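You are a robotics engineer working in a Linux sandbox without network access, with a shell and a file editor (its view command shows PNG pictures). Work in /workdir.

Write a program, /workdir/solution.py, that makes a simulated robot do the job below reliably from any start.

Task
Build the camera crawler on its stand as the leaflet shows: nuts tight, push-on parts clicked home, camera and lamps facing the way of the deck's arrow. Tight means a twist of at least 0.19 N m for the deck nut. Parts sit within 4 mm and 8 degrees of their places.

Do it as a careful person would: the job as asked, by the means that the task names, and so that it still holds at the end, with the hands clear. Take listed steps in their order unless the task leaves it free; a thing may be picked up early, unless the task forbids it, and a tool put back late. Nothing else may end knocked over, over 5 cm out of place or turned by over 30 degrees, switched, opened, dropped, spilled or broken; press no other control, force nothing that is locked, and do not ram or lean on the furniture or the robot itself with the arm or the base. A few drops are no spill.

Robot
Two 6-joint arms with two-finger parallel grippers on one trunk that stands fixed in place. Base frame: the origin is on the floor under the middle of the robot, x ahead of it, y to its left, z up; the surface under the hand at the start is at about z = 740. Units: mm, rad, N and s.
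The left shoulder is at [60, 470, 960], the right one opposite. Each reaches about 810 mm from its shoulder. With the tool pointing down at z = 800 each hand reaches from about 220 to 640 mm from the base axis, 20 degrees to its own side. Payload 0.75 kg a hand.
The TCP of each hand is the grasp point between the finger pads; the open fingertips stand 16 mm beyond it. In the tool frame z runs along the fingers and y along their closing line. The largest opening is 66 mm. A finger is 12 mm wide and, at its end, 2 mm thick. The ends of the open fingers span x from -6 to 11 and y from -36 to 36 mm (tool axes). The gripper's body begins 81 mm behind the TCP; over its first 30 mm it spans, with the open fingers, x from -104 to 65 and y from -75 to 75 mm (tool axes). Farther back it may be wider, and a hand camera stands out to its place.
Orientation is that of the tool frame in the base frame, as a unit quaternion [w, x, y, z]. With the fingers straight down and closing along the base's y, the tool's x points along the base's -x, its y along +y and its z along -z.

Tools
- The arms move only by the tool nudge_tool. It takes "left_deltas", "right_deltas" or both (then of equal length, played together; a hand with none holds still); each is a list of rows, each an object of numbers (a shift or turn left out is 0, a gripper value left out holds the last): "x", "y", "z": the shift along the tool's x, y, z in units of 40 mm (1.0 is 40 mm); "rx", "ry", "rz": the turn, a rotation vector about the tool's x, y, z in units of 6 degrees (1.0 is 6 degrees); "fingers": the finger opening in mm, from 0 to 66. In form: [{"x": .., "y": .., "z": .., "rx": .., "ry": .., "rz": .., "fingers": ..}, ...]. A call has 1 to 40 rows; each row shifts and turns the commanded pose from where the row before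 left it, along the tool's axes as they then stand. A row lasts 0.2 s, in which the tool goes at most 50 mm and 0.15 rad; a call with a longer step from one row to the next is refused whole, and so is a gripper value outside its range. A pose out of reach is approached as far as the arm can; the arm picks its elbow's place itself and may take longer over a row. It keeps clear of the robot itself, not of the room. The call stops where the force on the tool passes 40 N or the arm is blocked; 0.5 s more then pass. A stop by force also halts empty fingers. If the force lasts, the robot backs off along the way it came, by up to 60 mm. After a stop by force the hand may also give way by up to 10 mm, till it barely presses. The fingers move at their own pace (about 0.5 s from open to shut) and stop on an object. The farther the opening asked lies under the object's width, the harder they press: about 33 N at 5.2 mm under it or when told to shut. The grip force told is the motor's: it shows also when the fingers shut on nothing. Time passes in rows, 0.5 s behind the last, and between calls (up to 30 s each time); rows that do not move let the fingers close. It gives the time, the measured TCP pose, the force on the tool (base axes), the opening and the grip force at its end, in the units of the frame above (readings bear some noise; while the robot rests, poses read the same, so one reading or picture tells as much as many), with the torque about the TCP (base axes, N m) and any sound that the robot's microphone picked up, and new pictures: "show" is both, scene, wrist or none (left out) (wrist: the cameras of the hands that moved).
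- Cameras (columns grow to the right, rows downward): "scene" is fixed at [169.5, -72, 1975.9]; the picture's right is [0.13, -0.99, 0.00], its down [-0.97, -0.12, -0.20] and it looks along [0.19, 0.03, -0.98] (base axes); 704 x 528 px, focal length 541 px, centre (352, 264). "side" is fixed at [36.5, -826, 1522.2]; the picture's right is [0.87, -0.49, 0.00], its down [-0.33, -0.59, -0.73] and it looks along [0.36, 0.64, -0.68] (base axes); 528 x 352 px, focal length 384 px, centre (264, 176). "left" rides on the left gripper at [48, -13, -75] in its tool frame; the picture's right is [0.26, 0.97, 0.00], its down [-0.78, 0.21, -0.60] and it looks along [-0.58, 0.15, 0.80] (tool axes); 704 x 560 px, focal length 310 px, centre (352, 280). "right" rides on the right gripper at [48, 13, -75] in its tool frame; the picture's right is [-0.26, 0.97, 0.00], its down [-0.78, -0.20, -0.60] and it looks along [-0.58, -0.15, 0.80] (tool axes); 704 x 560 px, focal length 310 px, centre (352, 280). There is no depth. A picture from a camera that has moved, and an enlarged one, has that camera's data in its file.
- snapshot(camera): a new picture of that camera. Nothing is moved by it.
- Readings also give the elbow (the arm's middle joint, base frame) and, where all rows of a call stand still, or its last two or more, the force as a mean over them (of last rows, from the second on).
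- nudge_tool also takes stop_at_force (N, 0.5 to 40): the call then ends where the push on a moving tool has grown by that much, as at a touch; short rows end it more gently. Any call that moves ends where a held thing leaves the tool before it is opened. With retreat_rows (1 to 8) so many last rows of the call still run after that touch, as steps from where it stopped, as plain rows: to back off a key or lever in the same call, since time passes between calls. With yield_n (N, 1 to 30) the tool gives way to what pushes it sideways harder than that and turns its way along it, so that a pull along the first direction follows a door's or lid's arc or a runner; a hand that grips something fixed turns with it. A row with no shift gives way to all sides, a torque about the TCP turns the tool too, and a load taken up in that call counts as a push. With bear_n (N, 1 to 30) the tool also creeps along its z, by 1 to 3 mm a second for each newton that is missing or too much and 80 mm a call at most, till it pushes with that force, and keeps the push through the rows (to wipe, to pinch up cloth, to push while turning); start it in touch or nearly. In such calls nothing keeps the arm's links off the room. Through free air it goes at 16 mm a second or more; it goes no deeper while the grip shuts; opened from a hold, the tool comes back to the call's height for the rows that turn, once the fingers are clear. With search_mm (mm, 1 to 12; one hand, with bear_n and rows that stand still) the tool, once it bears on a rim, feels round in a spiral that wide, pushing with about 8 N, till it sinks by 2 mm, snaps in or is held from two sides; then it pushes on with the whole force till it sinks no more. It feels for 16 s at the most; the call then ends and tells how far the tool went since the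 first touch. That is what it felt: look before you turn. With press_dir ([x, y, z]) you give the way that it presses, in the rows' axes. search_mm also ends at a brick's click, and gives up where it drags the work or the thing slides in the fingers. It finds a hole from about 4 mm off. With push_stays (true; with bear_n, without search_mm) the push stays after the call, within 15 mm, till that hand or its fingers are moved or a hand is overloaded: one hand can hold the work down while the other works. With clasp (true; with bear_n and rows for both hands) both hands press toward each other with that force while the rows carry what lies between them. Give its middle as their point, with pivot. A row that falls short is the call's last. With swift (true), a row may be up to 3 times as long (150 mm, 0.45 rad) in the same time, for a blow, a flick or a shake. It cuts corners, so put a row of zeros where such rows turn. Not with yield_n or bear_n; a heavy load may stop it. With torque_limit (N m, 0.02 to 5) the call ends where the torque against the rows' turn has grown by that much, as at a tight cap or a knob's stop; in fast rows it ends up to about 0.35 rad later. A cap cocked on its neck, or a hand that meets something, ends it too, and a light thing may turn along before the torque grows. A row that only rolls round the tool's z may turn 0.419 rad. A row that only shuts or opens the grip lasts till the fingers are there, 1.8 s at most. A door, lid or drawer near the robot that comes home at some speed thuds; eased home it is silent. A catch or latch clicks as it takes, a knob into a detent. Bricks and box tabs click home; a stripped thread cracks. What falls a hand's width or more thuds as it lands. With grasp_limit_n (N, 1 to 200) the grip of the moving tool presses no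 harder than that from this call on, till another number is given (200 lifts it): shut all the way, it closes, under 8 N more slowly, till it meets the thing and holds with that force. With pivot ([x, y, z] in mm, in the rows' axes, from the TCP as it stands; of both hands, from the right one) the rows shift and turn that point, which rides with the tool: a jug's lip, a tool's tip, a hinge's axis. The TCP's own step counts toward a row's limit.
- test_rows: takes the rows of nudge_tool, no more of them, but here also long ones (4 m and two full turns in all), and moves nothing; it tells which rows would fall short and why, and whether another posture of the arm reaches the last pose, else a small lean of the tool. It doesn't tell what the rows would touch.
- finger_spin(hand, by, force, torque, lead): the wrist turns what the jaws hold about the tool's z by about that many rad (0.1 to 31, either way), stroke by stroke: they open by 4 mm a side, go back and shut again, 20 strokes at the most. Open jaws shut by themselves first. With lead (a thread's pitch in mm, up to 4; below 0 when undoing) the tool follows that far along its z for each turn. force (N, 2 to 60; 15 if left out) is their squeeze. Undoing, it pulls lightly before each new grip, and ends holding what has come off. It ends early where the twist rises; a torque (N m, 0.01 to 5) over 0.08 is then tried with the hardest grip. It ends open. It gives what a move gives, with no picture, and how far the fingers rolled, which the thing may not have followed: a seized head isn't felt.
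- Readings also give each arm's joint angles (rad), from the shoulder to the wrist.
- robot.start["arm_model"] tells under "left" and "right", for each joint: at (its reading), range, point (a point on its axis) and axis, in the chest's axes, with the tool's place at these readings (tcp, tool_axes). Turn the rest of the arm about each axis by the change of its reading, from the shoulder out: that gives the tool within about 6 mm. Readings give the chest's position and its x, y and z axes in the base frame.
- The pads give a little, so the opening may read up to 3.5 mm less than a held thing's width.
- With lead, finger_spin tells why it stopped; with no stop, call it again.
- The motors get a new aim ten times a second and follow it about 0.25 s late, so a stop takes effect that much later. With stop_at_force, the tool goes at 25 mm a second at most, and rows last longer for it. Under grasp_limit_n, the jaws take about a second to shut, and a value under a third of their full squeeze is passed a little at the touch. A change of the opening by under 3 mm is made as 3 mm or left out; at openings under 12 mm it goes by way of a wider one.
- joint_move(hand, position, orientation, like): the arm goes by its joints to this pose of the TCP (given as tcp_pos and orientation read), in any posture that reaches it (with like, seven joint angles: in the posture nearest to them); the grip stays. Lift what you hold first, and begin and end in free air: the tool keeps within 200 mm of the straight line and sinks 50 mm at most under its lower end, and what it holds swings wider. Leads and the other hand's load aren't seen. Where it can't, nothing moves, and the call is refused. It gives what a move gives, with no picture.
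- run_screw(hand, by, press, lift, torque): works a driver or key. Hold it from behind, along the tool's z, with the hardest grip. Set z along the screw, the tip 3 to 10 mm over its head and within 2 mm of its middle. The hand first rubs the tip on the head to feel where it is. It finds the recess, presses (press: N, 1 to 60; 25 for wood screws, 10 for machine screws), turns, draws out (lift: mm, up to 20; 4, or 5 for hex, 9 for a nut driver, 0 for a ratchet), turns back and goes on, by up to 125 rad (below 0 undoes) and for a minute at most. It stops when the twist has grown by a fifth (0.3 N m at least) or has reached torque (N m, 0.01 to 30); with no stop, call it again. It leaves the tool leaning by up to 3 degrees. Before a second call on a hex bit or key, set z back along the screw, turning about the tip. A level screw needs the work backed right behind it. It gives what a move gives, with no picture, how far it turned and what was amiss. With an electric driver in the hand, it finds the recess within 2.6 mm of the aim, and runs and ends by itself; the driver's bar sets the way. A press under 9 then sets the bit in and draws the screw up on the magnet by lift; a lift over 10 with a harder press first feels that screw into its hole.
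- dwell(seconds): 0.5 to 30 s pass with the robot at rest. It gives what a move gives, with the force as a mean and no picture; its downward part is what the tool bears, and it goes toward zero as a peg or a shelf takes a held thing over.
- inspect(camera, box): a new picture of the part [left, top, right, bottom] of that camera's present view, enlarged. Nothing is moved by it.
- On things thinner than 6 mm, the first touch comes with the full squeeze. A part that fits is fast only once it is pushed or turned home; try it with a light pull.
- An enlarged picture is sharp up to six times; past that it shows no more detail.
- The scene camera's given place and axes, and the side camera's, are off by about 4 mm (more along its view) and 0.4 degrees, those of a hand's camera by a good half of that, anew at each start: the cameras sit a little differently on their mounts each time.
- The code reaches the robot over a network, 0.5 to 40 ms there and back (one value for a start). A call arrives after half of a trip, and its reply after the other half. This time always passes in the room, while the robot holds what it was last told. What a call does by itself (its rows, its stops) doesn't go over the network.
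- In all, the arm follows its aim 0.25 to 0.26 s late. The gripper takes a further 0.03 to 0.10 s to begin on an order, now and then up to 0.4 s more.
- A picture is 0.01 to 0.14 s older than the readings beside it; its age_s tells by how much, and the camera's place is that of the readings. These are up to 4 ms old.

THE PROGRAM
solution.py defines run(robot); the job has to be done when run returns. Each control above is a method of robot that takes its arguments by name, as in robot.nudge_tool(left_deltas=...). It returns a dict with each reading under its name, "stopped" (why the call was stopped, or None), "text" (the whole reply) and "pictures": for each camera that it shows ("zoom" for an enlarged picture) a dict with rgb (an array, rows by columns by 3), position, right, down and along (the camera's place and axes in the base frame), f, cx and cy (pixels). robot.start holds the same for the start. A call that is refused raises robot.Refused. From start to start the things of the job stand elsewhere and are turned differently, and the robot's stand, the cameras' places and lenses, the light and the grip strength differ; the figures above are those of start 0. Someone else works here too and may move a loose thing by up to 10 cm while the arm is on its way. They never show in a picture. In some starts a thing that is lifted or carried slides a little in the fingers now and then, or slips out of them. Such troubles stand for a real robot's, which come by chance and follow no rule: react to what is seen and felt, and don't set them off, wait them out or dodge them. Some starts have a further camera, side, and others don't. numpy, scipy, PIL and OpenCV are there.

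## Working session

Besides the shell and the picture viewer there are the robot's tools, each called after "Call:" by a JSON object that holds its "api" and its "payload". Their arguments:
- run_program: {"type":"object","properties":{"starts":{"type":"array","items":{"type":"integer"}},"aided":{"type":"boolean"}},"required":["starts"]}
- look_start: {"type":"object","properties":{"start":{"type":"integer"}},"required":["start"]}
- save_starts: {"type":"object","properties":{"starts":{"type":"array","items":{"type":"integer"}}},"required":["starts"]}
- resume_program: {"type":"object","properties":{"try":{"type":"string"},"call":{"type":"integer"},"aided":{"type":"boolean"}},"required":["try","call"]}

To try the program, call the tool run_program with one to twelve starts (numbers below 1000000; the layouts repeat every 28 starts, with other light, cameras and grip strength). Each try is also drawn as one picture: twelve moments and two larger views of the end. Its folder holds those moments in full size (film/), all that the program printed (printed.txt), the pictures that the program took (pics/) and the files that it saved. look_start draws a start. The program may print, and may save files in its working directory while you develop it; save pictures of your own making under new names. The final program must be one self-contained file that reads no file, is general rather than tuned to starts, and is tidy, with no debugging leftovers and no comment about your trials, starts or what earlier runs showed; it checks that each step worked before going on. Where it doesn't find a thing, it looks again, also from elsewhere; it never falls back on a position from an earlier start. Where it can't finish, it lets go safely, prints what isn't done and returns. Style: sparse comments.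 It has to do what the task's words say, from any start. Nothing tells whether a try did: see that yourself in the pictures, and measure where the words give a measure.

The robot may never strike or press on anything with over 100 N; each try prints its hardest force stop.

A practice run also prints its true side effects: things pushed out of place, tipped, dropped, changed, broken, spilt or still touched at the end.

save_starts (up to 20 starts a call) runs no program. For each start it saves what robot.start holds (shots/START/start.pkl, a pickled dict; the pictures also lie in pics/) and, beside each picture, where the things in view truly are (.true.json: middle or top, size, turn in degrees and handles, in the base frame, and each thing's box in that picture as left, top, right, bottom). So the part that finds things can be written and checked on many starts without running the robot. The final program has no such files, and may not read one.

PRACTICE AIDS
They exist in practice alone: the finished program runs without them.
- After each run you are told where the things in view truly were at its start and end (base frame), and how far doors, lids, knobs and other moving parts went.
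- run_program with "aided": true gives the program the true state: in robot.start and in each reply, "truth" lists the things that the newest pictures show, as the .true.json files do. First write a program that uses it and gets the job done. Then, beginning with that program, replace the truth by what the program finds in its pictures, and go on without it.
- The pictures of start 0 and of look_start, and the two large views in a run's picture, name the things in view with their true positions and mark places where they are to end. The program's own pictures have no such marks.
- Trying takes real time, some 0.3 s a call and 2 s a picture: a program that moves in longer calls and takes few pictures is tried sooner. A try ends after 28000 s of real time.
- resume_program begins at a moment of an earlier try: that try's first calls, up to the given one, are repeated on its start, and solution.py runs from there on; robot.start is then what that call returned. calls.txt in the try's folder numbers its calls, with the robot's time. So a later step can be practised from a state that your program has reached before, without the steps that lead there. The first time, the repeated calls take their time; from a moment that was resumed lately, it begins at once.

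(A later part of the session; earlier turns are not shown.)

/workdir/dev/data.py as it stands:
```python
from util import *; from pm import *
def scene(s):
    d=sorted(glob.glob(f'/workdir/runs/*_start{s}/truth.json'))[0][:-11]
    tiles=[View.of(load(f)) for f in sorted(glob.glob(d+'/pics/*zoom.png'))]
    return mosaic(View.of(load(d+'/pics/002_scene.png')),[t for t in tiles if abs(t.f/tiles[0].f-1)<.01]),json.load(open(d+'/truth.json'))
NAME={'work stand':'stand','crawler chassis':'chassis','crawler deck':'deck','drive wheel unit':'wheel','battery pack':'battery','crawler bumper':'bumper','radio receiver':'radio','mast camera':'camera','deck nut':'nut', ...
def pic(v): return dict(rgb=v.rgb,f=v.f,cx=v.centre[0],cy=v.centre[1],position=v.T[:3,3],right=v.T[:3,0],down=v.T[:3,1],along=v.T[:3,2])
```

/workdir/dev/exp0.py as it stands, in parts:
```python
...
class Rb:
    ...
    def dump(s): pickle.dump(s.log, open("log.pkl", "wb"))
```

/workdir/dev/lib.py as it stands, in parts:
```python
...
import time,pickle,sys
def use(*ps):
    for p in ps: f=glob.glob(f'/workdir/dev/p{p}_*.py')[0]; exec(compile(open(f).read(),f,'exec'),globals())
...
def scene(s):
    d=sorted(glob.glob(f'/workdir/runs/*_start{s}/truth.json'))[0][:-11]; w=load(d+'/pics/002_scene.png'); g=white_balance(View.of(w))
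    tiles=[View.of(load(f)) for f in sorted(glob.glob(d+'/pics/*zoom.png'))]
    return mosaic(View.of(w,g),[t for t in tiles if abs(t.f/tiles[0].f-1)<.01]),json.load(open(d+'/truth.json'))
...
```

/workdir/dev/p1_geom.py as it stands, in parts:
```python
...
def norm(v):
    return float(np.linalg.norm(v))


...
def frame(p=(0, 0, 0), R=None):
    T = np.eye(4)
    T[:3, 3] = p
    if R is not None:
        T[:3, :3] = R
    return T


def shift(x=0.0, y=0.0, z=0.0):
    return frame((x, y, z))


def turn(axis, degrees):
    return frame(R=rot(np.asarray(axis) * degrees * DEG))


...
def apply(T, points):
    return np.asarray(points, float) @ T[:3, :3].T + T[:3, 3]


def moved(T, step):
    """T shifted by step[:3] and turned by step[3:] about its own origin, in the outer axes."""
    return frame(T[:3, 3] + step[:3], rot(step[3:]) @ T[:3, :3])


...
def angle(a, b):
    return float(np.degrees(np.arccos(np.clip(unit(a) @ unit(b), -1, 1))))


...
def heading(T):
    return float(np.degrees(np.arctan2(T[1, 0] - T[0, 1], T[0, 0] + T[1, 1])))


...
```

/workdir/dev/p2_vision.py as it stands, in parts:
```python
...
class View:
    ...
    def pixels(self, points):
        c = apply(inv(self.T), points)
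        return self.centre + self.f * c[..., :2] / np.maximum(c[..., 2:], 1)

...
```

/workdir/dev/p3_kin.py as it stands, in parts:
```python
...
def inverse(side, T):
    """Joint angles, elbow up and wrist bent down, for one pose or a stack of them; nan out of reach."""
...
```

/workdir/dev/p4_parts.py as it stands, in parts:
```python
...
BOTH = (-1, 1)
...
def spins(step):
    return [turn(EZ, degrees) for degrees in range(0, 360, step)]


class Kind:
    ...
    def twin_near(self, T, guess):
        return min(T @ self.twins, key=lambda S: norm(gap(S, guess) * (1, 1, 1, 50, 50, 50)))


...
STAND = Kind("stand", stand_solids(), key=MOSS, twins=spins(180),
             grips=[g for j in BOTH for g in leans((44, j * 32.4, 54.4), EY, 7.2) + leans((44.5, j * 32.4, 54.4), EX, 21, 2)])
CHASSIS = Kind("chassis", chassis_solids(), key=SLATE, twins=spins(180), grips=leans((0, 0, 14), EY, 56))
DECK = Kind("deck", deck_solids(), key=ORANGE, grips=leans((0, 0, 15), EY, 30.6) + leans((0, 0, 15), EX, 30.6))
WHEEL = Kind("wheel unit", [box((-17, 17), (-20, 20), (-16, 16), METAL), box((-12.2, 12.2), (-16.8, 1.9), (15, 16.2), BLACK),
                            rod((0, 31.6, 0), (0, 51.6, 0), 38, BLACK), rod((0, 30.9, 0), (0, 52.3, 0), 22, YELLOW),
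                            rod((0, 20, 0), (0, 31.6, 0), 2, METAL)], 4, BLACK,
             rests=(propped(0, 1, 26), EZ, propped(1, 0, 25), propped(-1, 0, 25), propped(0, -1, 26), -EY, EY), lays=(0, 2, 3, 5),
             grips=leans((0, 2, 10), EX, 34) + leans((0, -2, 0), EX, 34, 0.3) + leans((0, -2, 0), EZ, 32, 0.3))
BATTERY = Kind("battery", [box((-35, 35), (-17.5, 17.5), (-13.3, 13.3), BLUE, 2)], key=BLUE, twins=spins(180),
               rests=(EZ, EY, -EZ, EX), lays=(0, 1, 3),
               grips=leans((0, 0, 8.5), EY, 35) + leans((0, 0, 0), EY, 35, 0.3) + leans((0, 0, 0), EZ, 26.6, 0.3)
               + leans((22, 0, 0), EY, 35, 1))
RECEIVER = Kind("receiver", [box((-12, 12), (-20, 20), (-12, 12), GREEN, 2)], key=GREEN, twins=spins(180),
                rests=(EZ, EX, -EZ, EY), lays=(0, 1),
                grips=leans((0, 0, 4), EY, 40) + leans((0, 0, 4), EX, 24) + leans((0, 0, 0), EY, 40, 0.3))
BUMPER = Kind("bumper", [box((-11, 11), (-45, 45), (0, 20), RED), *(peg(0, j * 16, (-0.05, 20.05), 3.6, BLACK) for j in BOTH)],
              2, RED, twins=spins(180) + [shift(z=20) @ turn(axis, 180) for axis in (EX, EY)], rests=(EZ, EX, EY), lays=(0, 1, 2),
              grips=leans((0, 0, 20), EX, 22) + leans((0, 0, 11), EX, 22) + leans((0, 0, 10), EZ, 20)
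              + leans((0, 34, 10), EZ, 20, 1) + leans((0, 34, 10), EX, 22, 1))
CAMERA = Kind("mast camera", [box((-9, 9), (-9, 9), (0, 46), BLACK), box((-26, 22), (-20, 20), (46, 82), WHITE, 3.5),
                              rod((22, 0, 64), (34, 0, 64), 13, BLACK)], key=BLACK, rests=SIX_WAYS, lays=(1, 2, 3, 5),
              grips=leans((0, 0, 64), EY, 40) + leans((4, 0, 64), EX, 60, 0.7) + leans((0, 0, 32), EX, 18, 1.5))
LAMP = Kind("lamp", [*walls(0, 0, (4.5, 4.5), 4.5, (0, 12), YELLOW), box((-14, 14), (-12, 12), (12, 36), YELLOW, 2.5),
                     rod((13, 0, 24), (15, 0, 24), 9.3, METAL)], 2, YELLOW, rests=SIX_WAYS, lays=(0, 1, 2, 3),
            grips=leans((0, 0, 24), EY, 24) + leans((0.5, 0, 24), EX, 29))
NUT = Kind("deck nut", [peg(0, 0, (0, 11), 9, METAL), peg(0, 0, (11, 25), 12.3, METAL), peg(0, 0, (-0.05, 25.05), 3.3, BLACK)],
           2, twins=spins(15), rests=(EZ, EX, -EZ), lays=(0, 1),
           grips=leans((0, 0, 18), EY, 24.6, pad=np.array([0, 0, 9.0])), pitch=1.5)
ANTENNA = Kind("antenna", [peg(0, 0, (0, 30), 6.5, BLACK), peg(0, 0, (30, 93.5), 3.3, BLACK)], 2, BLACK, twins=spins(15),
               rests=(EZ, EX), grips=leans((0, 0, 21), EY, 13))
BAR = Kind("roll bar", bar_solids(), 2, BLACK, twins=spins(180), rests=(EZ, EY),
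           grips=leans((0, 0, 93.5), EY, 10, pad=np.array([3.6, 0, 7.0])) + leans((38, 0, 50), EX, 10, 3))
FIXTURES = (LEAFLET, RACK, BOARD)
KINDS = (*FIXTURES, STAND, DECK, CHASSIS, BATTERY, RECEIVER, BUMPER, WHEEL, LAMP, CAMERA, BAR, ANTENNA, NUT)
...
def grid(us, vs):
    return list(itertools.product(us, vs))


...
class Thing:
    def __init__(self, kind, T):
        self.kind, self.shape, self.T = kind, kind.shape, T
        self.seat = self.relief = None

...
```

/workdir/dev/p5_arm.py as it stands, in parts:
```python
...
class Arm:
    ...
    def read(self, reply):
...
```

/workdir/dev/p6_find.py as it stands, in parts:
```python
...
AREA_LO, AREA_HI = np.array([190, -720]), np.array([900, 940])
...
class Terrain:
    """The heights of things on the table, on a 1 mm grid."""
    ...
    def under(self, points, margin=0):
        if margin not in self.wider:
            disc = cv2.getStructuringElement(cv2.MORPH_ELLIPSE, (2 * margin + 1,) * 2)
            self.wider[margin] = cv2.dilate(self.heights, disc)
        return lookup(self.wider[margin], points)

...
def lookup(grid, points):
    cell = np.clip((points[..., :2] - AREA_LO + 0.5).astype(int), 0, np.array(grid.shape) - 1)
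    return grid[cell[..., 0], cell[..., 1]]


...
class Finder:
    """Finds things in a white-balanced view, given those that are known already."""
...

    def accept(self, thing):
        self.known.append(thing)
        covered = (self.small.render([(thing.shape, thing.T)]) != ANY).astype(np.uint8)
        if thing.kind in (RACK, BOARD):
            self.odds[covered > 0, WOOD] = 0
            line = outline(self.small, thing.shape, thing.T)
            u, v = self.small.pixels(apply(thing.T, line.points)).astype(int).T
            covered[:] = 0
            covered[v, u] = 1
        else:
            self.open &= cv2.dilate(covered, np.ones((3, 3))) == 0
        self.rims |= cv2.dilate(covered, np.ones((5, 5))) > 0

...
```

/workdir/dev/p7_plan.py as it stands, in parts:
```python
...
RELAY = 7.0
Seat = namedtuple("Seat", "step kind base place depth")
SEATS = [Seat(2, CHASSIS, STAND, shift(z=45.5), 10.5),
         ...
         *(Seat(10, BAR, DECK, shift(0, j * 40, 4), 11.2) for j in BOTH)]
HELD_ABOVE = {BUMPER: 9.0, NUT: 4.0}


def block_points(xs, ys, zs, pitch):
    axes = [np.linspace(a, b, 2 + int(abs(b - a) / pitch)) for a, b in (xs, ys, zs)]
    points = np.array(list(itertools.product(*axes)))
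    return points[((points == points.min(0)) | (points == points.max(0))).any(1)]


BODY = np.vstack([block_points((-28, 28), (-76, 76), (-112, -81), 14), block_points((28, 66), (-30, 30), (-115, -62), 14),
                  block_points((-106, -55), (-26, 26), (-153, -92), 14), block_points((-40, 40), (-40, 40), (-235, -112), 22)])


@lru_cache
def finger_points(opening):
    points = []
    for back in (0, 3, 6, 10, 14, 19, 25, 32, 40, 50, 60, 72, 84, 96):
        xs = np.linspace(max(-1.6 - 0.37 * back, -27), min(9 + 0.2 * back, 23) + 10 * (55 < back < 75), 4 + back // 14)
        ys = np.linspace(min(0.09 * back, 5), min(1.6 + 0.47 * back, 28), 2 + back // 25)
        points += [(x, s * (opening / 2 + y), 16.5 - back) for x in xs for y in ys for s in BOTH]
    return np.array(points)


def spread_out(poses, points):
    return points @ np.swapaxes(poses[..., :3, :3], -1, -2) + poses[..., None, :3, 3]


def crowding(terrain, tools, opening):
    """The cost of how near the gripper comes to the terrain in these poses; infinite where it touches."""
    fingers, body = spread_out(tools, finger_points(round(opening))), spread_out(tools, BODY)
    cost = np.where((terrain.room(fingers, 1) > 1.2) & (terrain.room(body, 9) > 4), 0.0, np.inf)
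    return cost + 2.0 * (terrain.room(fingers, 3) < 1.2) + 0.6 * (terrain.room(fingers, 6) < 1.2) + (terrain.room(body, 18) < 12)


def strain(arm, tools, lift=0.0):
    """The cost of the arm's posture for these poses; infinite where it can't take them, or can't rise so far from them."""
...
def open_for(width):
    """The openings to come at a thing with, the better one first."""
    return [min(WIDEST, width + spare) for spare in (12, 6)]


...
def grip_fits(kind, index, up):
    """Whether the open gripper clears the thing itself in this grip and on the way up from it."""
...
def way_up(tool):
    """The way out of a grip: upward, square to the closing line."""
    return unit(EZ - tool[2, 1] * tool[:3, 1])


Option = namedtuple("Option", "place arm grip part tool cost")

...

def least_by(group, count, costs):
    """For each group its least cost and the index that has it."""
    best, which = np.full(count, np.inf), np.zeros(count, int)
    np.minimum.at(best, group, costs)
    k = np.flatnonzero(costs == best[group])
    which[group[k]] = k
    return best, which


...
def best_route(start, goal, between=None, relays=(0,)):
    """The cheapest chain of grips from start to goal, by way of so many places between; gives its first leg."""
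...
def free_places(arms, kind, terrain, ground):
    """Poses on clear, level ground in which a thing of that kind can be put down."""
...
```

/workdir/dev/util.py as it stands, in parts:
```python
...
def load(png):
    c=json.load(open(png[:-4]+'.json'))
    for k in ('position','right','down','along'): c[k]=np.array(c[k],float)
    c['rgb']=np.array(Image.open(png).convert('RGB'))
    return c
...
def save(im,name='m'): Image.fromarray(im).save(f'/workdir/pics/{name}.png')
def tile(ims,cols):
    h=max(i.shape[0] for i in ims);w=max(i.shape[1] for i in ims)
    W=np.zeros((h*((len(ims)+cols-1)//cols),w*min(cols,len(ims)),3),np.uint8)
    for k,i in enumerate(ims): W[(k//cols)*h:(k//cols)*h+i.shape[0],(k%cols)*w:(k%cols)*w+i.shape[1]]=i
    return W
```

View /workdir/pics/leaf.png

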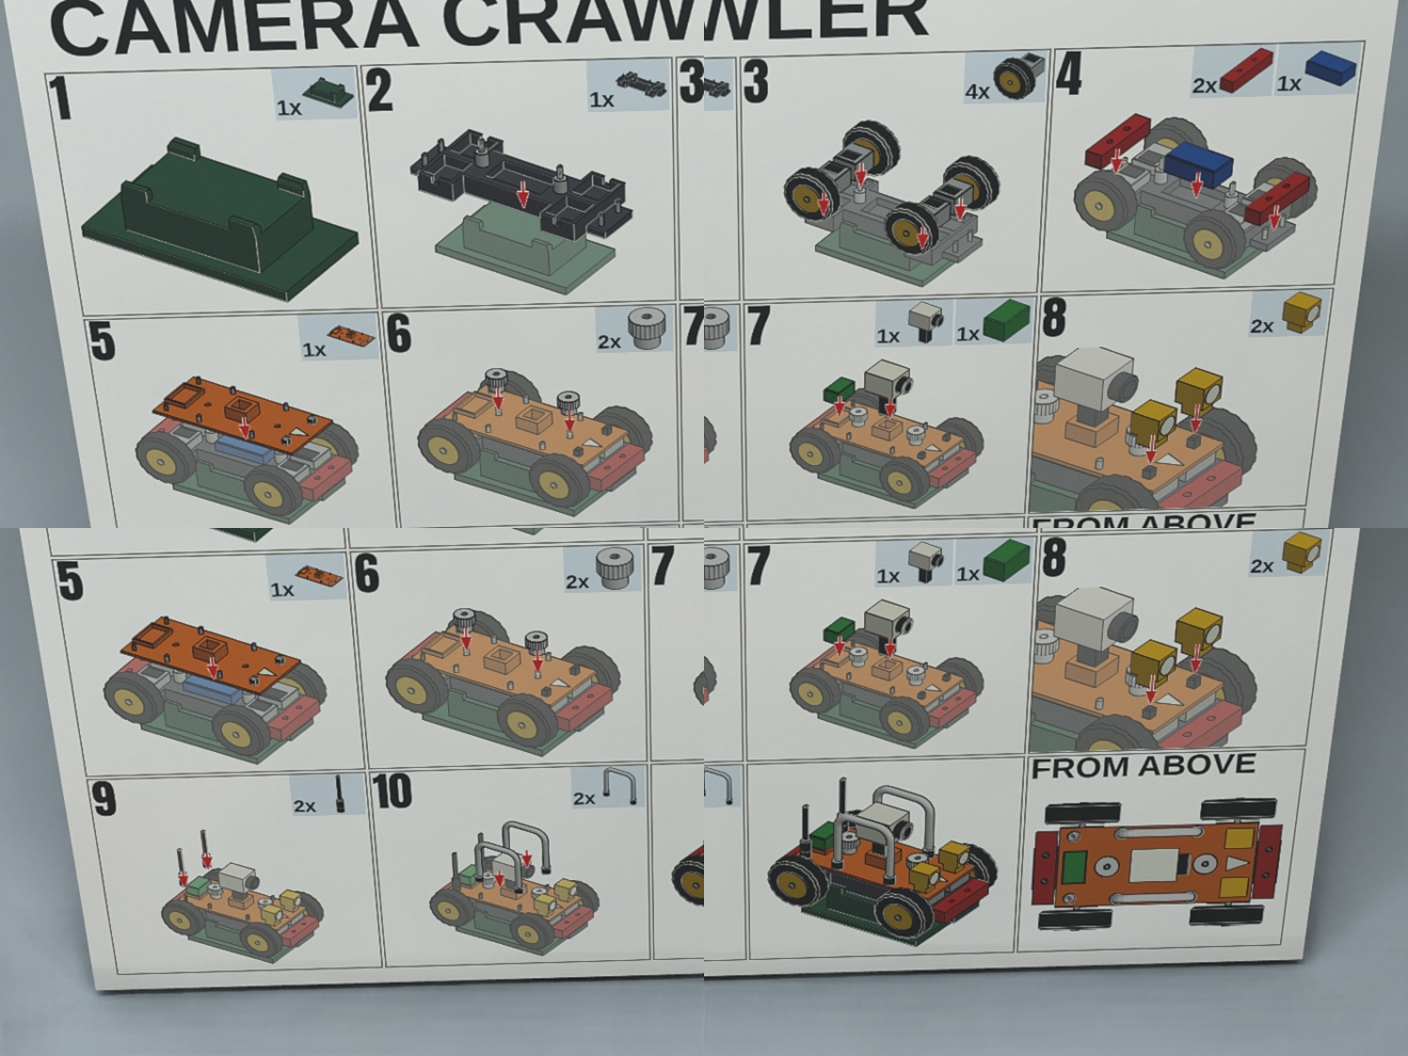

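View /workdir/pics/lay0.png

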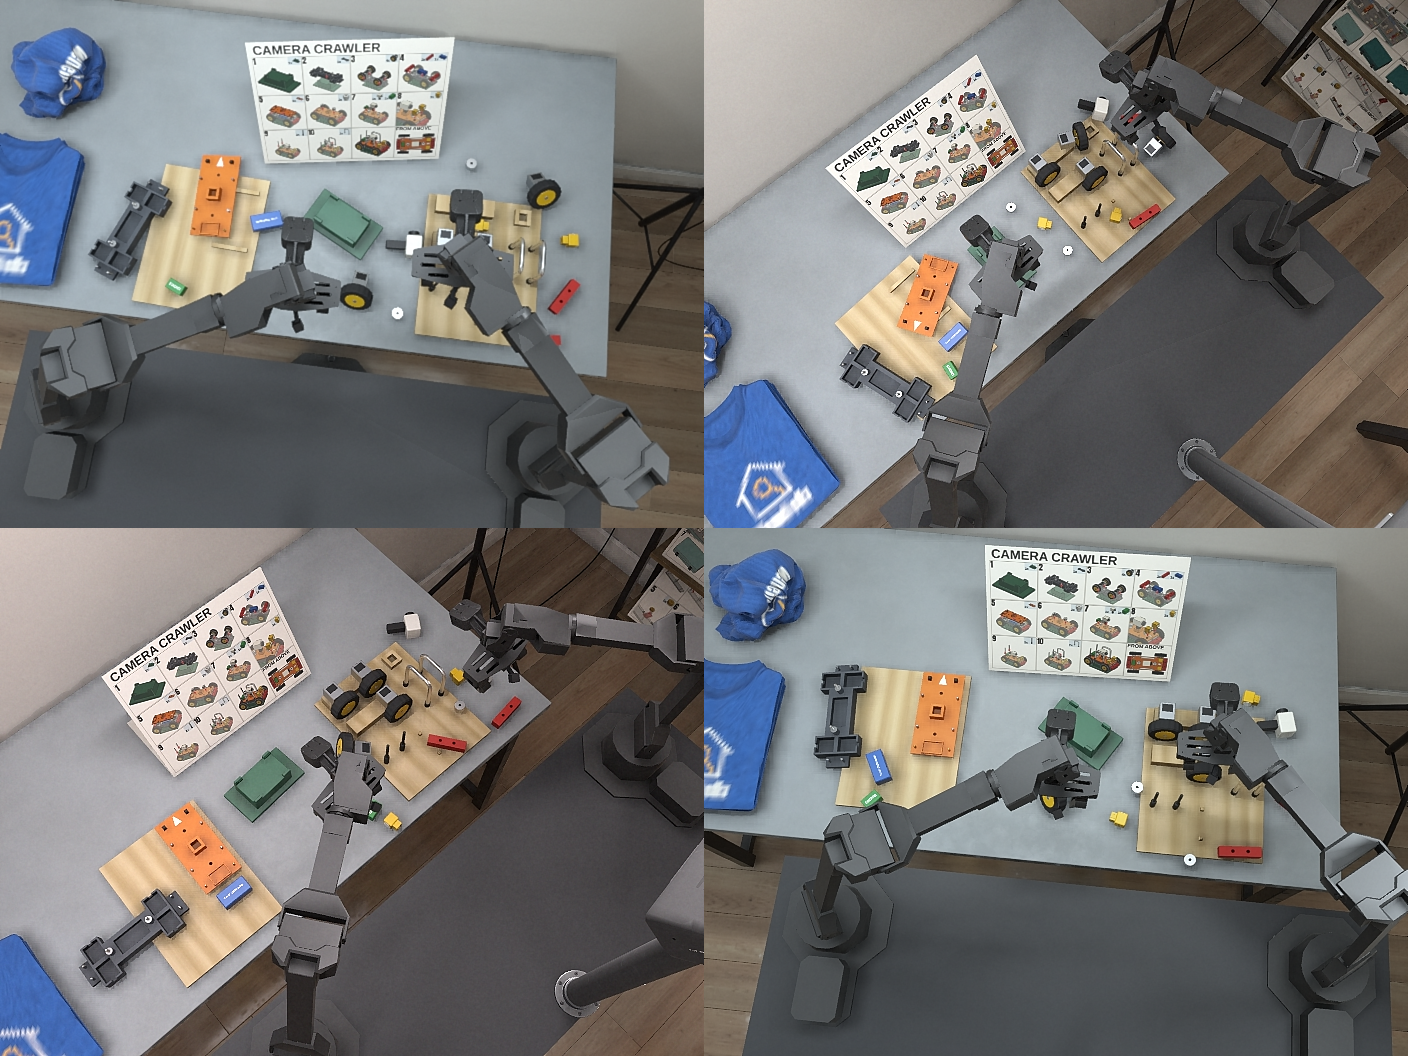

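```bash
cd /workdir/dev; cat t9.py | head -50; echo ------; cat t10.py | head -60; echo -----; sed -n '/^def run/,$p' ../runs/010_start4/solution.py; head -5 ../runs/013_start9/calls.txt; ls ../runs/013_start9
```

```text
from data import *; import pickle,sys
res=pickle.load(open('o10.pkl','rb')); ims=[]


FX=dict(stand=('bx','by','top','r'),chassis=('lx','st','top'),deck=('x','y','t','rr','ar'))
for n in FX:
    O=[o for s in res for o in res[s] if o['n']==n]; obs=[[o['v'],o['F'].T,spread(30,10),o['oth']] for o in O]
    tune(n,obs,FX[n],iters=4,span=6)
    sh=make(n); zs=[]
    for o,x in zip(O,obs):
        o['F']=fit([o['v']],sh,x[1],x[2],x[3],spans=(4,2))
        if o['z']:
            k=o['z'].f/o['v'].f; T=fit([o['z'].shrunk(k/2)],sh,o['F'].T,spread(3,1),x[3],spans=(4,3)).T
            zs.append([o['z'],T,spread(30,10),x[3]])
    tune(n,zs+obs[len(zs)::2],FX[n],iters=3,span=3); sh=make(n)
    if n in('stand','chassis','deck'): ims+=[draw(z[0],sh,z[1],z[3],size=690,pad=5) for z in zs[1:3]]
pickle.dump(res,open('o10.pkl','wb')); save(tile(ims,2))
------
from data import *; import pickle,sys
from scipy.optimize import least_squares
res=pickle.load(open('o10.pkl','rb')); names=['deck','chassis','stand']
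def loads(q):
    T,p,a=chain('left',q); out=[]
    m=[((p[1]+p[2])/2,0.8,2),((p[2]+p[3])/2,0.75,4),(p[3]+T[:3,2]*90,1.0,6)]
    return np.array([sum(np.cross(c-p[j],-EZ*9.81*k)@a[j] for c,k,n in m if j<n)/1000 for j in range(6)])
for s,O in res.items():
  O=[o for o in O if o['n'] in names]
  for o in O: o['q']=inverse('left',o['H']); o['g']=loads(o['q'])
  for mode in ('off','off+sag','off+sag+tool','all'):
    def f(x,show=False):
        out=[]; objs={n:moved([o for o in O if o['n']==n][0]['T0'],x[6*i:6*i+6]*[1,1,1,DEG,DEG,DEG]) for i,n in enumerate(names)}
        for o in O:
            true=objs[o['n']]@inv(o['F'].T)@o['H']
            pred=forward('left',o['q']+x[18:24]/1e3+('sag' in mode or mode=='all')*x[24:30]/1e3*o['g'])
            if mode in('off+sag+tool','all'): pred=pred@frame(x[30:33],rot(x[33:36]*DEG))
            if mode=='all': pred=moved(pred,np.r_[x[36:39],x[39:42]*DEG])
            out.append(gap(pred,true)/[1,1,1,DEG,DEG,DEG])
        if show: return np.array(out)
        return np.r_[(np.array(out)*[1,1,1,3,3,3]).ravel(),x[:18]/([.5,.5,.5,.02,.02,.5]+[1,1,1,2,2,1]+[.5,.5,.5,.02,.02,.5]),x[18:30]/50,x[30:]/5]
    r=least_squares(f,np.zeros(42),loss='soft_l1'); e=f(r.x,True)
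    print(s,mode,'mad',np.median(np.abs(e),0)*1.48,'off',r.x[18:24].round(0),'sag',r.x[24:30].round(1),'tool',r.x[30:36].round(1),r.x[36:].round(1))
-----
def run(robot):
    b = Rb(robot); b.park(); rng = np.random.default_rng(1); T = {}
    for t in robot.start["truth"]: T.setdefault(t["name"], []).append(np.array(t["centre"]))
    four = abs(T["work stand"][0][1] - 21) < 1
    out = []
    def visit(h, name, P, size, n, dist, low, tilts=(0, 50)):
        k = 0
        for _ in range(400):
            R = outward(h, P, rng.uniform(*tilts), 0) @ turn(EX, rng.uniform(-22, 22)) @ turn(EZ, rng.uniform(-150, 150))
            H = frame(P - R[:3, 2] * rng.uniform(*dist) + R[:3, 0] * 10, R[:3, :3]); q = inverse(h, H)
            body = apply(H, [(0, 0, 16), (0, 36, 16), (0, -36, 16), (0, 76, -81), (0, -76, -81), (-106, 0, -97), (65, 0, -75)])
            if not np.isfinite(q).all() or q[4] < 0.45 or (q < LOWEST + .15).any() or (q > HIGHEST - .15).any() or body[:, 2].min() < low or body[:, 0].max() > 670: continue
            up = b.cmd[h].copy(); up[2, 3] = max(up[2, 3], 930); up2 = H.copy(); up2[2, 3] = max(H[2, 3], 930)
            if not np.isfinite(inverse(h, np.array([up, up2]))).all(): continue
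            b.go(h, up); b.go(h, up2); r = b.go(h, H, hold=2, show="wrist")
            if r["stopped"]: print(name, r["stopped"])
            c = r["pictures"][h]; z = b.zoom(h, P, size + 50, c)["pictures"]["zoom"] if four else None
            out.append((h, name, b.cmd[h], {k: v for k, v in r.items() if k not in ("truth", "text")}, z)); k += 1
            if k == n: break
    visit("left", "deck", T["crawler deck"][0], 160, 12, (70, 190), 815)
    visit("left", "chassis", T["crawler chassis"][0], 180, 10, (70, 190), 830)
    visit("left", "stand", T["work stand"][0], 150, 8, (70, 190), 820, (15, 60))
    if four:
        visit("left", "battery", T["battery pack"][0], 60, 3, (50, 70), 800)
        visit("left", "radio", T["radio receiver"][0], 40, 3, (50, 70), 800)
        b.park(["left"])
        visit("right", "wheel", T["drive wheel unit"][0], 80, 7, (70, 90), 815)
        visit("right", "lamp", np.array([320., -278, 761]), 35, 8, (50, 70), 800, (0, 60))
        visit("right", "nut", T["deck nut"][1], 25, 4, (50, 70), 800, (10, 60))
        visit("right", "bumper", T["crawler bumper"][1], 80, 4, (50, 70), 800)
        visit("right", "antenna", np.array([428., -228, 795]), 90, 5, (70, 90), 860, (20, 70))
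        visit("right", "bar", T["roll bar"][1], 100, 6, (80, 100), 865, (10, 70))
        visit("right", "camera", T["mast camera"][0], 80, 6, (60, 90), 810, (0, 30))
    pickle.dump((out, robot.start), open("log.pkl", "wb"))
1 2.8 s nudge_tool
2 5.5 s nudge_tool
3 8.9 s nudge_tool
4 10.2 s nudge_tool
5 11.4 s nudge_tool
calls.txt
film
film.png
pics
printed.txt
solution.py
```

```bash
cd /workdir/dev; python3 - <<'E'
s=open('p7_plan.py').read()
a=s.index('Seat = namedtuple'); b=s.index('def block_points')
s=s[:a]+'''HELD_ABOVE = {BUMPER: 9.0, NUT: 4.0}


class Seat(Thing):
    """A part in its place on the crawler; depth is how far it goes into what takes it."""

    def __init__(self, step, kind, base, place, depth):
        super().__init__(kind, base.T @ place)
        self.step, self.base, self.depth, self.filled = step, base, depth, False

    @property
    def entry(self):
        return self.T @ shift(z=HELD_ABOVE.get(self.kind, 0))


def seats_on(stand):
    chassis = Seat(2, CHASSIS, stand, shift(z=45.5), 10.5)
    deck = Seat(5, DECK, chassis, shift(z=42), 18)
    return [chassis,
            *(Seat(3, WHEEL, chassis, shift(i * 78, j * 25, 24.3) @ turn(EZ, 90 - 90 * j), 15.7) for i in BOTH for j in BOTH),
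            Seat(4, BATTERY, chassis, shift(z=25.7), 11.6),
            *(Seat(4, BUMPER, chassis, shift(i * 113, 0, 8), 15.5) for i in BOTH),
            deck,
            *(Seat(6, NUT, deck, shift(i * 50, 0, 4), 14) for i in BOTH),
            Seat(7, RECEIVER, deck, shift(-83, 0, 16), 6),
            Seat(7, CAMERA, deck, shift(z=4), 18),
            *(Seat(8, LAMP, deck, shift(82, j * 30, 4), 11) for j in BOTH),
            *(Seat(9, ANTENNA, deck, shift(-86, j * 38, 4), 11.5) for j in BOTH),
            *(Seat(10, BAR, deck, shift(0, j * 40, 4), 11.2) for j in BOTH)]


'''+s[b:]
a=s.index('Option = namedtuple'); b=s.index('def least_by')
s=s[:a]+'''def grips_at(kind, places, upright=False):
    """For each way to hold a thing at these places from above: the place, the grip, the thing's pose and the tool's."""
    parts = (np.array(places).reshape(-1, 1, 4, 4) @ kind.twins).reshape(-1, 4, 4)
    rise = np.einsum("pi,gij->pgj", parts[:, 2, :3], kind.grips[:, :3, :3])
    fits = np.array([grip_fits(kind, g, (0, 0, 0)) for g in range(len(kind.grips))])
    p, g = np.nonzero((rise[..., 2] < (-0.99 if upright else 0.1)) & (np.abs(rise[..., 1]) < 0.62) & fits)
    tools = parts[p] @ kind.grips[g]
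    corners = np.array([(x, y, z) for xs, ys, z in (((-1.6, 9), (-12, 12), 16.5), ((-28, 66), (-30, 30), -62),
                                                    ((-106, 28), (-30, 30), -92)) for x, y in grid(xs, ys)])
    k = (tools[:, 2, :3] @ corners.T + tools[:, 2, 3:]).min(1, initial=1e9) > TABLE + 1.5
    return p[k] // len(kind.twins), g[k], parts[p[k]], tools[k]


def access(terrain, kind, grip, part, tool):
    """The cost of getting the open gripper to that grip, and the opening to do it with."""
    cost, opening = min((spare + crowding(terrain, np.array([tool, frame(30 * way_up(tool)) @ tool]), opening).max(), opening)
                        for opening, spare in zip(open_for(kind.widths[grip]), (0, 0.7)))
    if np.isfinite(cost) and not grip_fits(kind, int(grip), tuple(np.round(4 * way_up(tool) @ part[:3, :3]).astype(int))):
        cost = np.inf
    return cost, opening


Option = namedtuple("Option", "place arm grip part tool cost")


class Options:
    """The ways in which the arms could hold a thing at some places, with costs that are checked when needed."""

    def __init__(self, arms, kind, places, terrain, upright=False):
        self.arms, self.kind, self.terrain = arms, kind, terrain
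        place, grip, part, tool = grips_at(kind, places, upright)
        costs = np.array([strain(arm, tool, 30) for arm in arms]) + 6 * tool[:, 2, 1] ** 2 + kind.grip_costs[grip]
        self.arm, k = np.nonzero(np.isfinite(costs))
        self.place, self.grip, self.part, self.tool = place[k], grip[k], part[k], tool[k]
        self.cost, self.checked = costs[self.arm, k], np.zeros(len(k), bool)
        self.hold = self.arm * len(kind.grips) + self.grip

    def check(self, i):
        """Add the cost of crowding to that option, once; tells whether it rose."""
        if self.checked[i]:
            return False
        extra = access(self.terrain, self.kind, self.grip[i], self.part[i], self.tool[i])[0]
        self.cost[i] += extra
        self.checked[i] = True
        return extra > 0

    def by_hold(self):
        for i in range(len(self.cost)):
            self.check(i)
        return least_by(self.hold, len(self.arms) * len(self.kind.grips), self.cost)[0]

    def __getitem__(self, i):
        return Option(self.place[i], self.arms[self.arm[i]], self.grip[i], self.part[i], self.tool[i], self.cost[i])


'''+s[b:]
s+='''

def sweep(start, goal):
    """Poses along the stand's way over the table."""
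    step = gap(start, STAND.twin_near(goal, start))
    return np.array([moved(start, step * t) for t in np.linspace(0, 1, 2 + int(max(norm(step[:3]) / 20, norm(step[3:]) / 0.1)))])


def within(poses, points, xs, ys):
    """For each pose, whether any of the points lies over the rectangle of these half sizes round it."""
    local = (points[:, :2] - poses[:, None, :2, 3]) @ poses[:, :2, :2]
    return (np.abs(local) < (xs, ys)).all(-1).any(-1)


def best_stations(arms, things, stand, ground):
    """Poses of the stand, best first, in which the arms can build the crawler with the least handling."""
    fixtures, parts = [t for t in things if t.kind in FIXTURES], [t for t in things if t.kind not in (*FIXTURES, STAND)]
    stations = np.array([stand.T, stand.T @ turn(EZ, 180)] + [shift(x, y, TABLE) @ S for S in spins(20)
                                                              for x, y in grid(range(320, 620, 20), range(-280, 360, 20))])
    foot = spread_out(stations, np.array([(x, y, TABLE) for x, y in grid(np.linspace(-85, 85, 9), (-48, 0, 48))]))
    free = (Terrain(fixtures).under(foot, 12) < TABLE + 1).all(1) & lookup(cv2.erode(ground, np.ones((25, 25))), foot).all(1)
    free[:2] = True
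    stations = stations[free]
    costs = np.r_[0, 0, 4 + np.linalg.norm(stations[2:, :3, 3] - stand.T[:3, 3], axis=1) / 100]
    picks = {}
    for part in parts:
        pick = Options(arms, part.kind, [part.T], Terrain([t for t in things if t is not part])).by_hold()
        picks.setdefault(part.kind, []).append(np.minimum(pick, RELAY + min(pick.min(), 10)))
        outline_points = apply(part.T, part.shape.skin[::1 + len(part.shape.skin) // 40])
        costs += (0.8 * RELAY + 30 * (pick.min() > 10)) * within(stations, outline_points, 150, 105)
    model = Thing(STAND, shift(500, 0, TABLE))
    seats = seats_on(model)
    for n, seat in enumerate(seats):
        terrain = Terrain([model, *seats[:n]])
        _, grips, poses, tools = grips_at(seat.kind, [seat.entry], seat.kind is NUT)
        fixed = np.array([access(terrain, seat.kind, *option)[0] if option[2][2, 2] < -0.55 else np.inf
                          for option in zip(grips, poses, tools)]) + seat.kind.grip_costs[grips]
        k, best = np.isfinite(fixed), np.full((len(picks.get(seat.kind, [0])), len(stations)), 100.0)
        for arm, holds in zip(arms, np.split(np.array(picks.get(seat.kind, [np.zeros(2 * len(seat.kind.grips))])), 2, 1)):
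            put = strain(arm, stations[:, None] @ inv(model.T) @ tools[k], 30) + fixed[k]
            best = np.minimum(best, (put + holds[:, None, grips[k]]).min(2, initial=100))
        costs += best.mean(0)
    for i in np.argsort(costs):
        way = spread_out(sweep(stand.T, stations[i]), np.array([(x, y, TABLE) for x, y in grid(np.linspace(-85, 85, 18), (-48, 48))]))
        if i < 2 or (Terrain(fixtures).under(way[2:], 4) < TABLE + 1).all():
            trace("station", stations[i], costs[i], costs[:2])  #D
            yield stations[i]
'''
open('p7_plan.py','w').write(s)
s=open('p4_parts.py').read()
s=s.replace("self.seat = self.relief = None","self.relief = None")
open('p4_parts.py','w').write(s)
s=open('p6_find.py').read()
s=s.replace('''    def accept(self, thing):
        self.known''','''    def ground(self):
        """Where the bare table and what stands on it are, on the terrain's grid."""
        x, y = np.mgrid[AREA_LO[0]:AREA_HI[0], AREA_LO[1]:AREA_HI[1]]
        uv = self.small.pixels(np.dstack([x, y, np.full(x.shape, TABLE)])).astype(np.float32)
        return cv2.remap(self.top, uv, None, cv2.INTER_NEAREST)

    def accept(self, thing):
        self.known''')
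open('p6_find.py','w').write(s)
s=open('lib.py').read()
s=s.replace("def use(","def trace(*a): pass\ndef use(")
open('lib.py','w').write(s)
E
cat > t20.py <<'E'
from lib import *
for s in range(28):
    v,tr=scene(s); f=Finder(v,[]); np.save(f'/tmp/ground{s}.npy',f.ground())
ims=[]
for s in range(28):
    th=[Thing(KINDS[k],T) for k,T in pickle.load(open(f'/tmp/found{s}.pkl','rb'))]
    g=np.load(f'/tmp/ground{s}.npy'); h=Terrain(th).heights
    im=np.dstack([np.clip((h-740)*3+(h>741)*60,0,255),g*80,g*80]).astype(np.uint8)[::-4,::-4]; ims.append(im)
save(tile(ims,4))
E
time python3 t20.py
```

```text
real	0m56.529s
user	1m3.540s
sys	0m2.884s
```

View /workdir/pics/m.png

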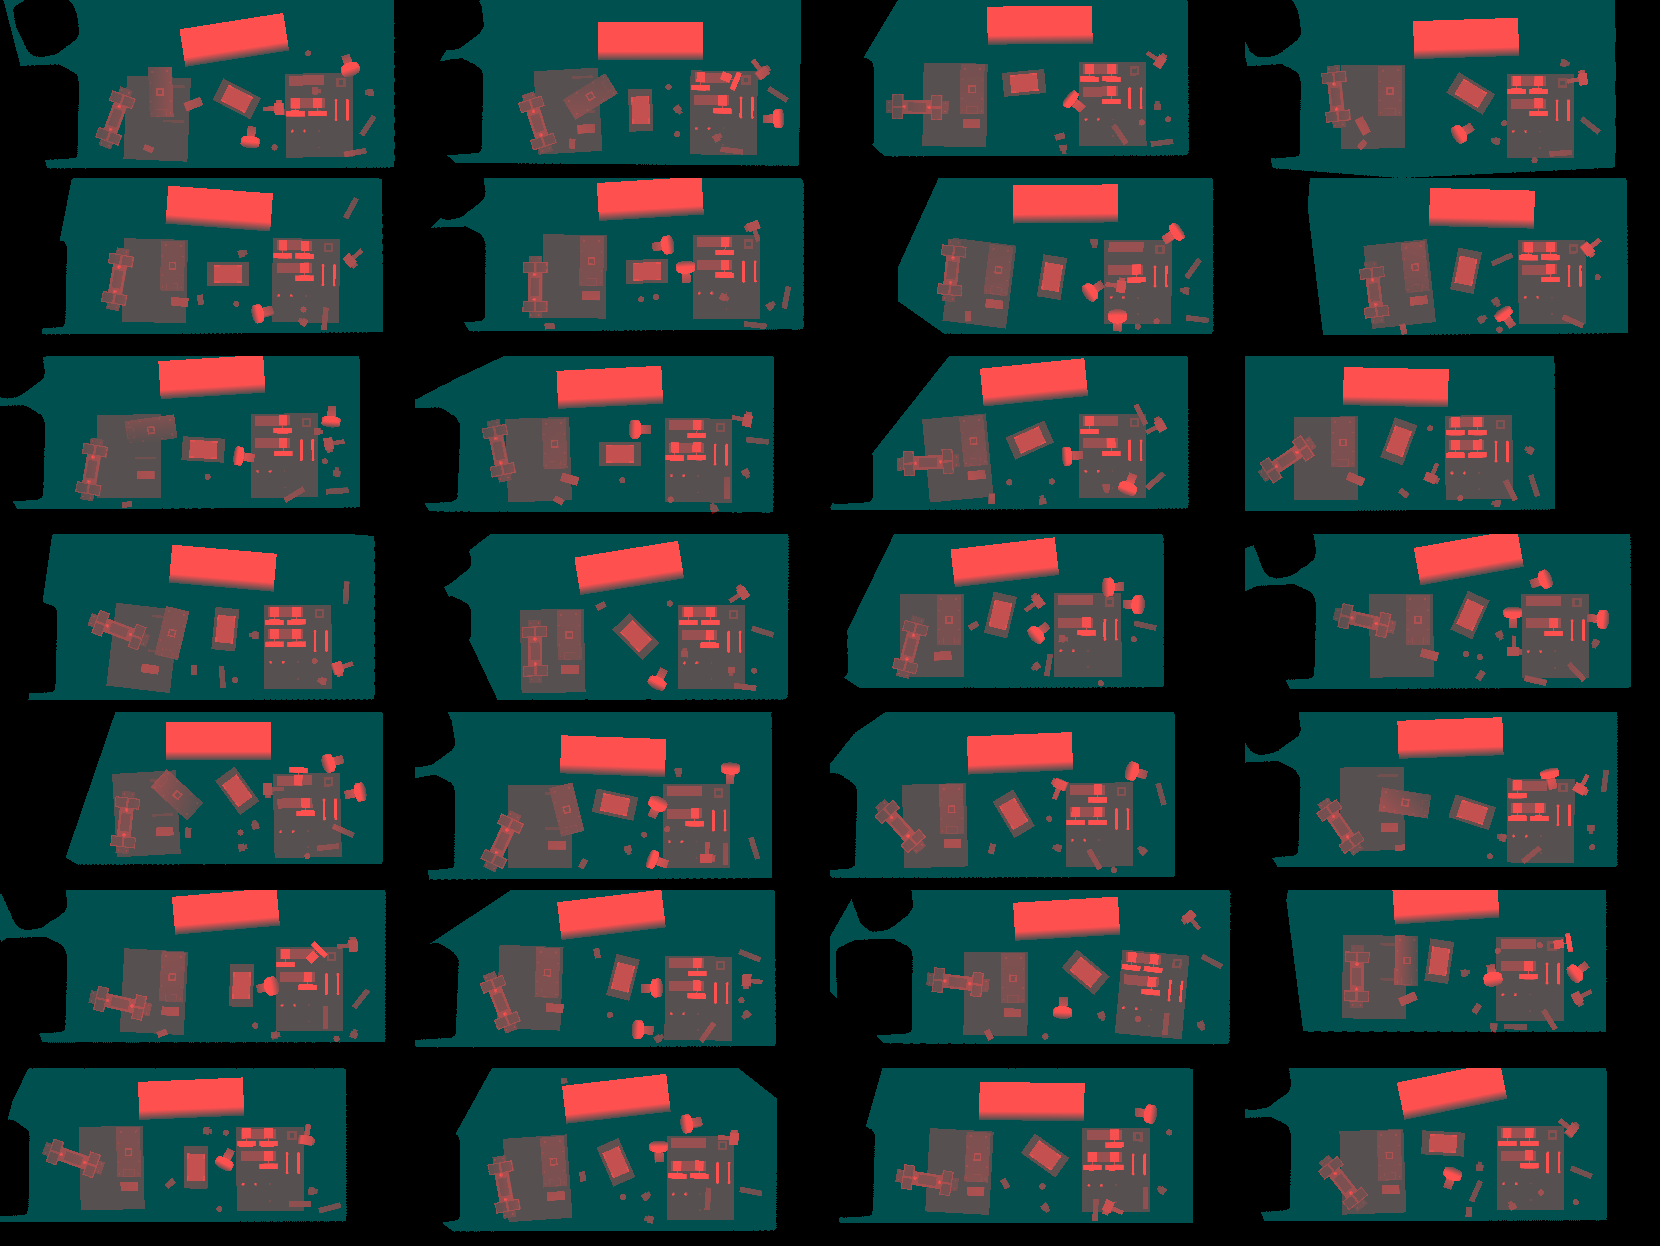

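```bash
cd /workdir/dev; cat >> p7_plan.py <<'E'


class Bench:
    """What stands where on the table, and the ways to get each part to its seat."""

    def __init__(self, arms):
        self.arms, self.loose, self.seats, self.station, self.ground = arms, [], [], None, None

    @property
    def stand(self):
        return next(t for t in self.loose if t.kind is STAND)

    @property
    def parts(self):
        return [t for t in self.loose if t.kind not in (*FIXTURES, STAND)]

    def things(self, *but):
        return [t for t in self.loose + [s for s in self.seats if s.filled] if t not in but]

    def plan_for(self, T):
        self.station = Thing(STAND, T)
        self.seats = seats_on(self.station)

    def move_crawler(self, base, T):
        step = T @ inv(base.T)
        for thing in (self.station, *self.seats):
            thing.T = step @ thing.T

    def stand_way(self):
        return [Thing(STAND, T) for T in sweep(self.stand.T, self.station.T)[::2]]

    def at_step(self, step, *but):
        """The terrain when the steps before this one are done."""
        return Terrain([t for t in self.loose if t not in but and t.kind is not STAND] + [self.station] +
                       [s for s in self.seats if s.filled or s.step < step])

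    def aside(self, thing):
        """The options to lay a thing down clear of the crawler and of the stand's way."""
        terrain = Terrain([t for t in self.loose if t is not thing] + [self.station, *self.seats, *self.stand_way()])
        return Options(self.arms, thing.kind, free_places(self.arms, thing.kind, terrain, self.ground), terrain)

    def route(self, thing, seats, relays=(0, 1, 2)):
        """The best way for the thing to one of the seats; with no direct way among the relays, its first leg only clears it away."""
        start = Options(self.arms, thing.kind, [thing.T], Terrain(self.things(thing)))
        goal = Options(self.arms, thing.kind, [s.entry for s in seats], self.at_step(seats[0].step, thing), thing.kind is NUT)
        route = best_route(start, goal) if 0 in relays else None
        if max(relays) and (route is None or route.cost > RELAY + 1):
            route = best_route(start, goal, self.aside(thing), relays)
        return route

    def in_the_way(self):
        """The parts that the stand or the growing crawler would meet, or would keep the hands from."""
        way, found = sweep(self.stand.T, self.station.T), []
        for part in self.parts:
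            points, step = apply(part.T, part.shape.skin), max(s.step for s in self.seats if s.kind is part.kind)
            if len(way) > 2 and within(way, points, 99, 62).any() or within(way[-1:], points, 100, 60).any():
                found.append(part)
            elif step > 2 and within(way[-1:], points, 220, 190).any():
                terrain = self.at_step(step + 1, part)
                low = Terrain([s for s in self.seats if s.step <= step]).under(points, 12) > TABLE + 1
                if low.any() or Options(self.arms, part.kind, [part.T], terrain).by_hold().min() > \
                        Options(self.arms, part.kind, [part.T], Terrain(self.things(part))).by_hold().min() + 4:
                    found.append(part)
        return found

    def next_drag(self):
        """The arm and the tool poses that bring the stand farthest toward its station."""
        way, terrain = sweep(self.stand.T, self.station.T), Terrain(self.things(self.stand))
        _, grips, poses, tools = grips_at(STAND, way[:1])
        best = (np.inf, None, None, None)
        for grip, pose, tool in zip(grips, poses, tools):
            path = way @ inv(way[0]) @ tool
            for arm in self.arms:
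                costs = strain(arm, path, 25)
                if np.isfinite(costs[:2]).all() and np.isfinite(access(terrain, STAND, grip, pose, tool)[0]):
                    costs += crowding(terrain, path, STAND.widths[grip] + 12) + STAND.grip_costs[grip]
                    costs[1:][np.abs(np.diff(inverse(arm.side, path)[:, 5])) > 1] = np.inf
                    n = np.isfinite(np.cumsum(costs)).sum()
                    if n > 1:
                        best = min(best, (costs[:n].mean() + 20 * (1 - n / len(way)) + 5 * (n < len(way)), arm, grip, path[:n]),
                                   key=lambda b: b[0])
        return best[1:]
E
cat > t21.py <<'E'
from lib import *
class A:
    def __init__(s,side): s.side=side; s.offsets=np.zeros(6)
import lib
def tl(T): return angle(T[:3,2],-EZ)
ims=[]
for s in map(int,sys.argv[2:]):
    t0=time.time(); b=Bench([A('left'),A('right')]); b.ground=np.load(f'/tmp/ground{s}.npy')
    b.loose=[Thing(KINDS[k],T) for k,T in pickle.load(open(f'/tmp/found{s}.pkl','rb'))]
    st=next(best_stations(b.arms,b.loose,b.stand,b.ground)); b.plan_for(st); t1=time.time()
    out=[f'{s}: stand {b.stand.T[:2,3].round()} {heading(b.stand.T):.0f} -> {st[:2,3].round()} {heading(st):.0f} ({t1-t0:.0f}s)']
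    def leg(t,r): return f"{t.kind.name[:3]}{r.pick.arm.side[0].upper()}{tl(r.pick.tool):.0f}/{tl(r.put.tool):.0f}{'' if r.direct else '*'}"
    n=0
    for _ in range(3):
      for p in b.in_the_way():
        r=b.route(p,[x for x in b.seats if x.kind is p.kind],(1,2,3))
        if r is None: out.append('NOCLEAR '+p.kind.name); continue
        out.append(leg(p,r)); p.T=r.put.part@inv(r.pick.part)@p.T; n+=1
    for _ in range(4):
        if norm(gap(b.stand.T,STAND.twin_near(st,b.stand.T)))<0.01: break
        arm,g,path=b.next_drag()
        if arm is None: out.append('NODRAG'); break
        out.append(f'drag{arm.side[0].upper()}{tl(path[0]):.0f}'); b.stand.T=path[-1]@inv(path[0])@b.stand.T
    b.stand.T=st
    h0=Terrain(b.things()+b.seats).heights
    for kind in dict.fromkeys(x.kind for x in b.seats):
        for _ in range(12):
            seats=[x for x in b.seats if x.kind is kind and not x.filled]
            if not seats: break
            for rel in ((0,),(0,1,2)):
                rs=[(b.route(t,seats,rel),t) for t in b.parts if t.kind is kind]; rs=[x for x in rs if x[0] and (len(rel)>1 or x[0].cost<RELAY+1)]
                if rs: break
            if not rs:
                out.append('NOROUTE '+kind.name); seats[0].filled=True; b.loose.remove([t for t in b.parts if t.kind is kind][0]); continue
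            r,t=min(rs,key=lambda x:x[0].cost); out.append(leg(t,r)); n+=1
            if r.direct: seats[r.put.place].filled=True; b.loose.remove(t)
            else: t.T=r.put.part@inv(r.pick.part)@t.T
    print(' '.join(out),f'| {n} legs {time.time()-t1:.0f}s',flush=True)
    ims.append(np.dstack([np.clip((h0-740)*2+(h0>741)*60,0,255),b.ground*60,b.ground*60]).astype(np.uint8)[::-4,::-4])
pickle.dump(ims,open(f'/tmp/ims{sys.argv[1]}.pkl','wb'))
E
export OMP_NUM_THREADS=1 OPENBLAS_NUM_THREADS=1; python3 t21.py a 0 1 & python3 t21.py b 4 11; wait
```

```text
4: stand [517.  29.] 90 -> [380. -40.] 0 (9s) wheR14/4* decR4/0* dragL0 dragL0 chaL15/15 wheR3/0 wheR11/15 wheR13/15 wheR28/4* wheR41/15 batL15/15 NOROUTE bumper NOROUTE bumper decL15/15 decR0/0 decR1/0 recL1/0 NOROUTE mast camera lamR29/60* lamR15/15 NOROUTE lamp antR1/0 antR14/15 rolR0/0 rolR15/15 | 19 legs 17s
0: stand [505.  -6.] 63 -> [340. -20.] 20 (10s) wheR10/11* masR22/75* dragR0 chaL4/0 wheR2/0 wheR6/0 wheR26/0 NOROUTE wheel unit batL7/0 NOROUTE bumper NOROUTE bumper decL8/0 decR13/15* decR0/0 decR31/30* decR0/0 recL2/0 masL45/45* masL60/30 lamR45/45 NOROUTE lamp antR1/0 antR1/0 rolR0/0 rolR0/0 | 20 legs 16s
11: stand [560. 326.] 160 -> [560. 320.] 40 (8s) decL15/15* dragL0 chaL4/0 wheL13/15 NOROUTE wheel unit NOROUTE wheel unit NOROUTE wheel unit batL2/0 NOROUTE bumper NOROUTE bumper decL0/0 decL1/0 decL0/0 recL3/0 masL16/75 lamR12/15* lamL45/45 NOROUTE lamp antL2/0 antL2/0 rolR15/15* rolL15/15 rolR16/15* rolL15/15 | 17 legs 15s
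1: stand [461.  38.] 2 -> [360.  20.] 0 (8s) lamR10/15* dragL0 chaL1/0 wheR4/0 wheR3/0 wheR14/15 wheR7/4* wheR41/15 batL6/0 NOROUTE bumper NOROUTE bumper decL4/0 decR2/0 NOROUTE deck nut recL2/0 NOROUTE mast camera lamR45/45* lamR15/15 lamR28/30* lamR45/45* lamR30/30 antR2/0 antR2/0 rolR1/0 rolR29/30 | 20 legs 21s
```

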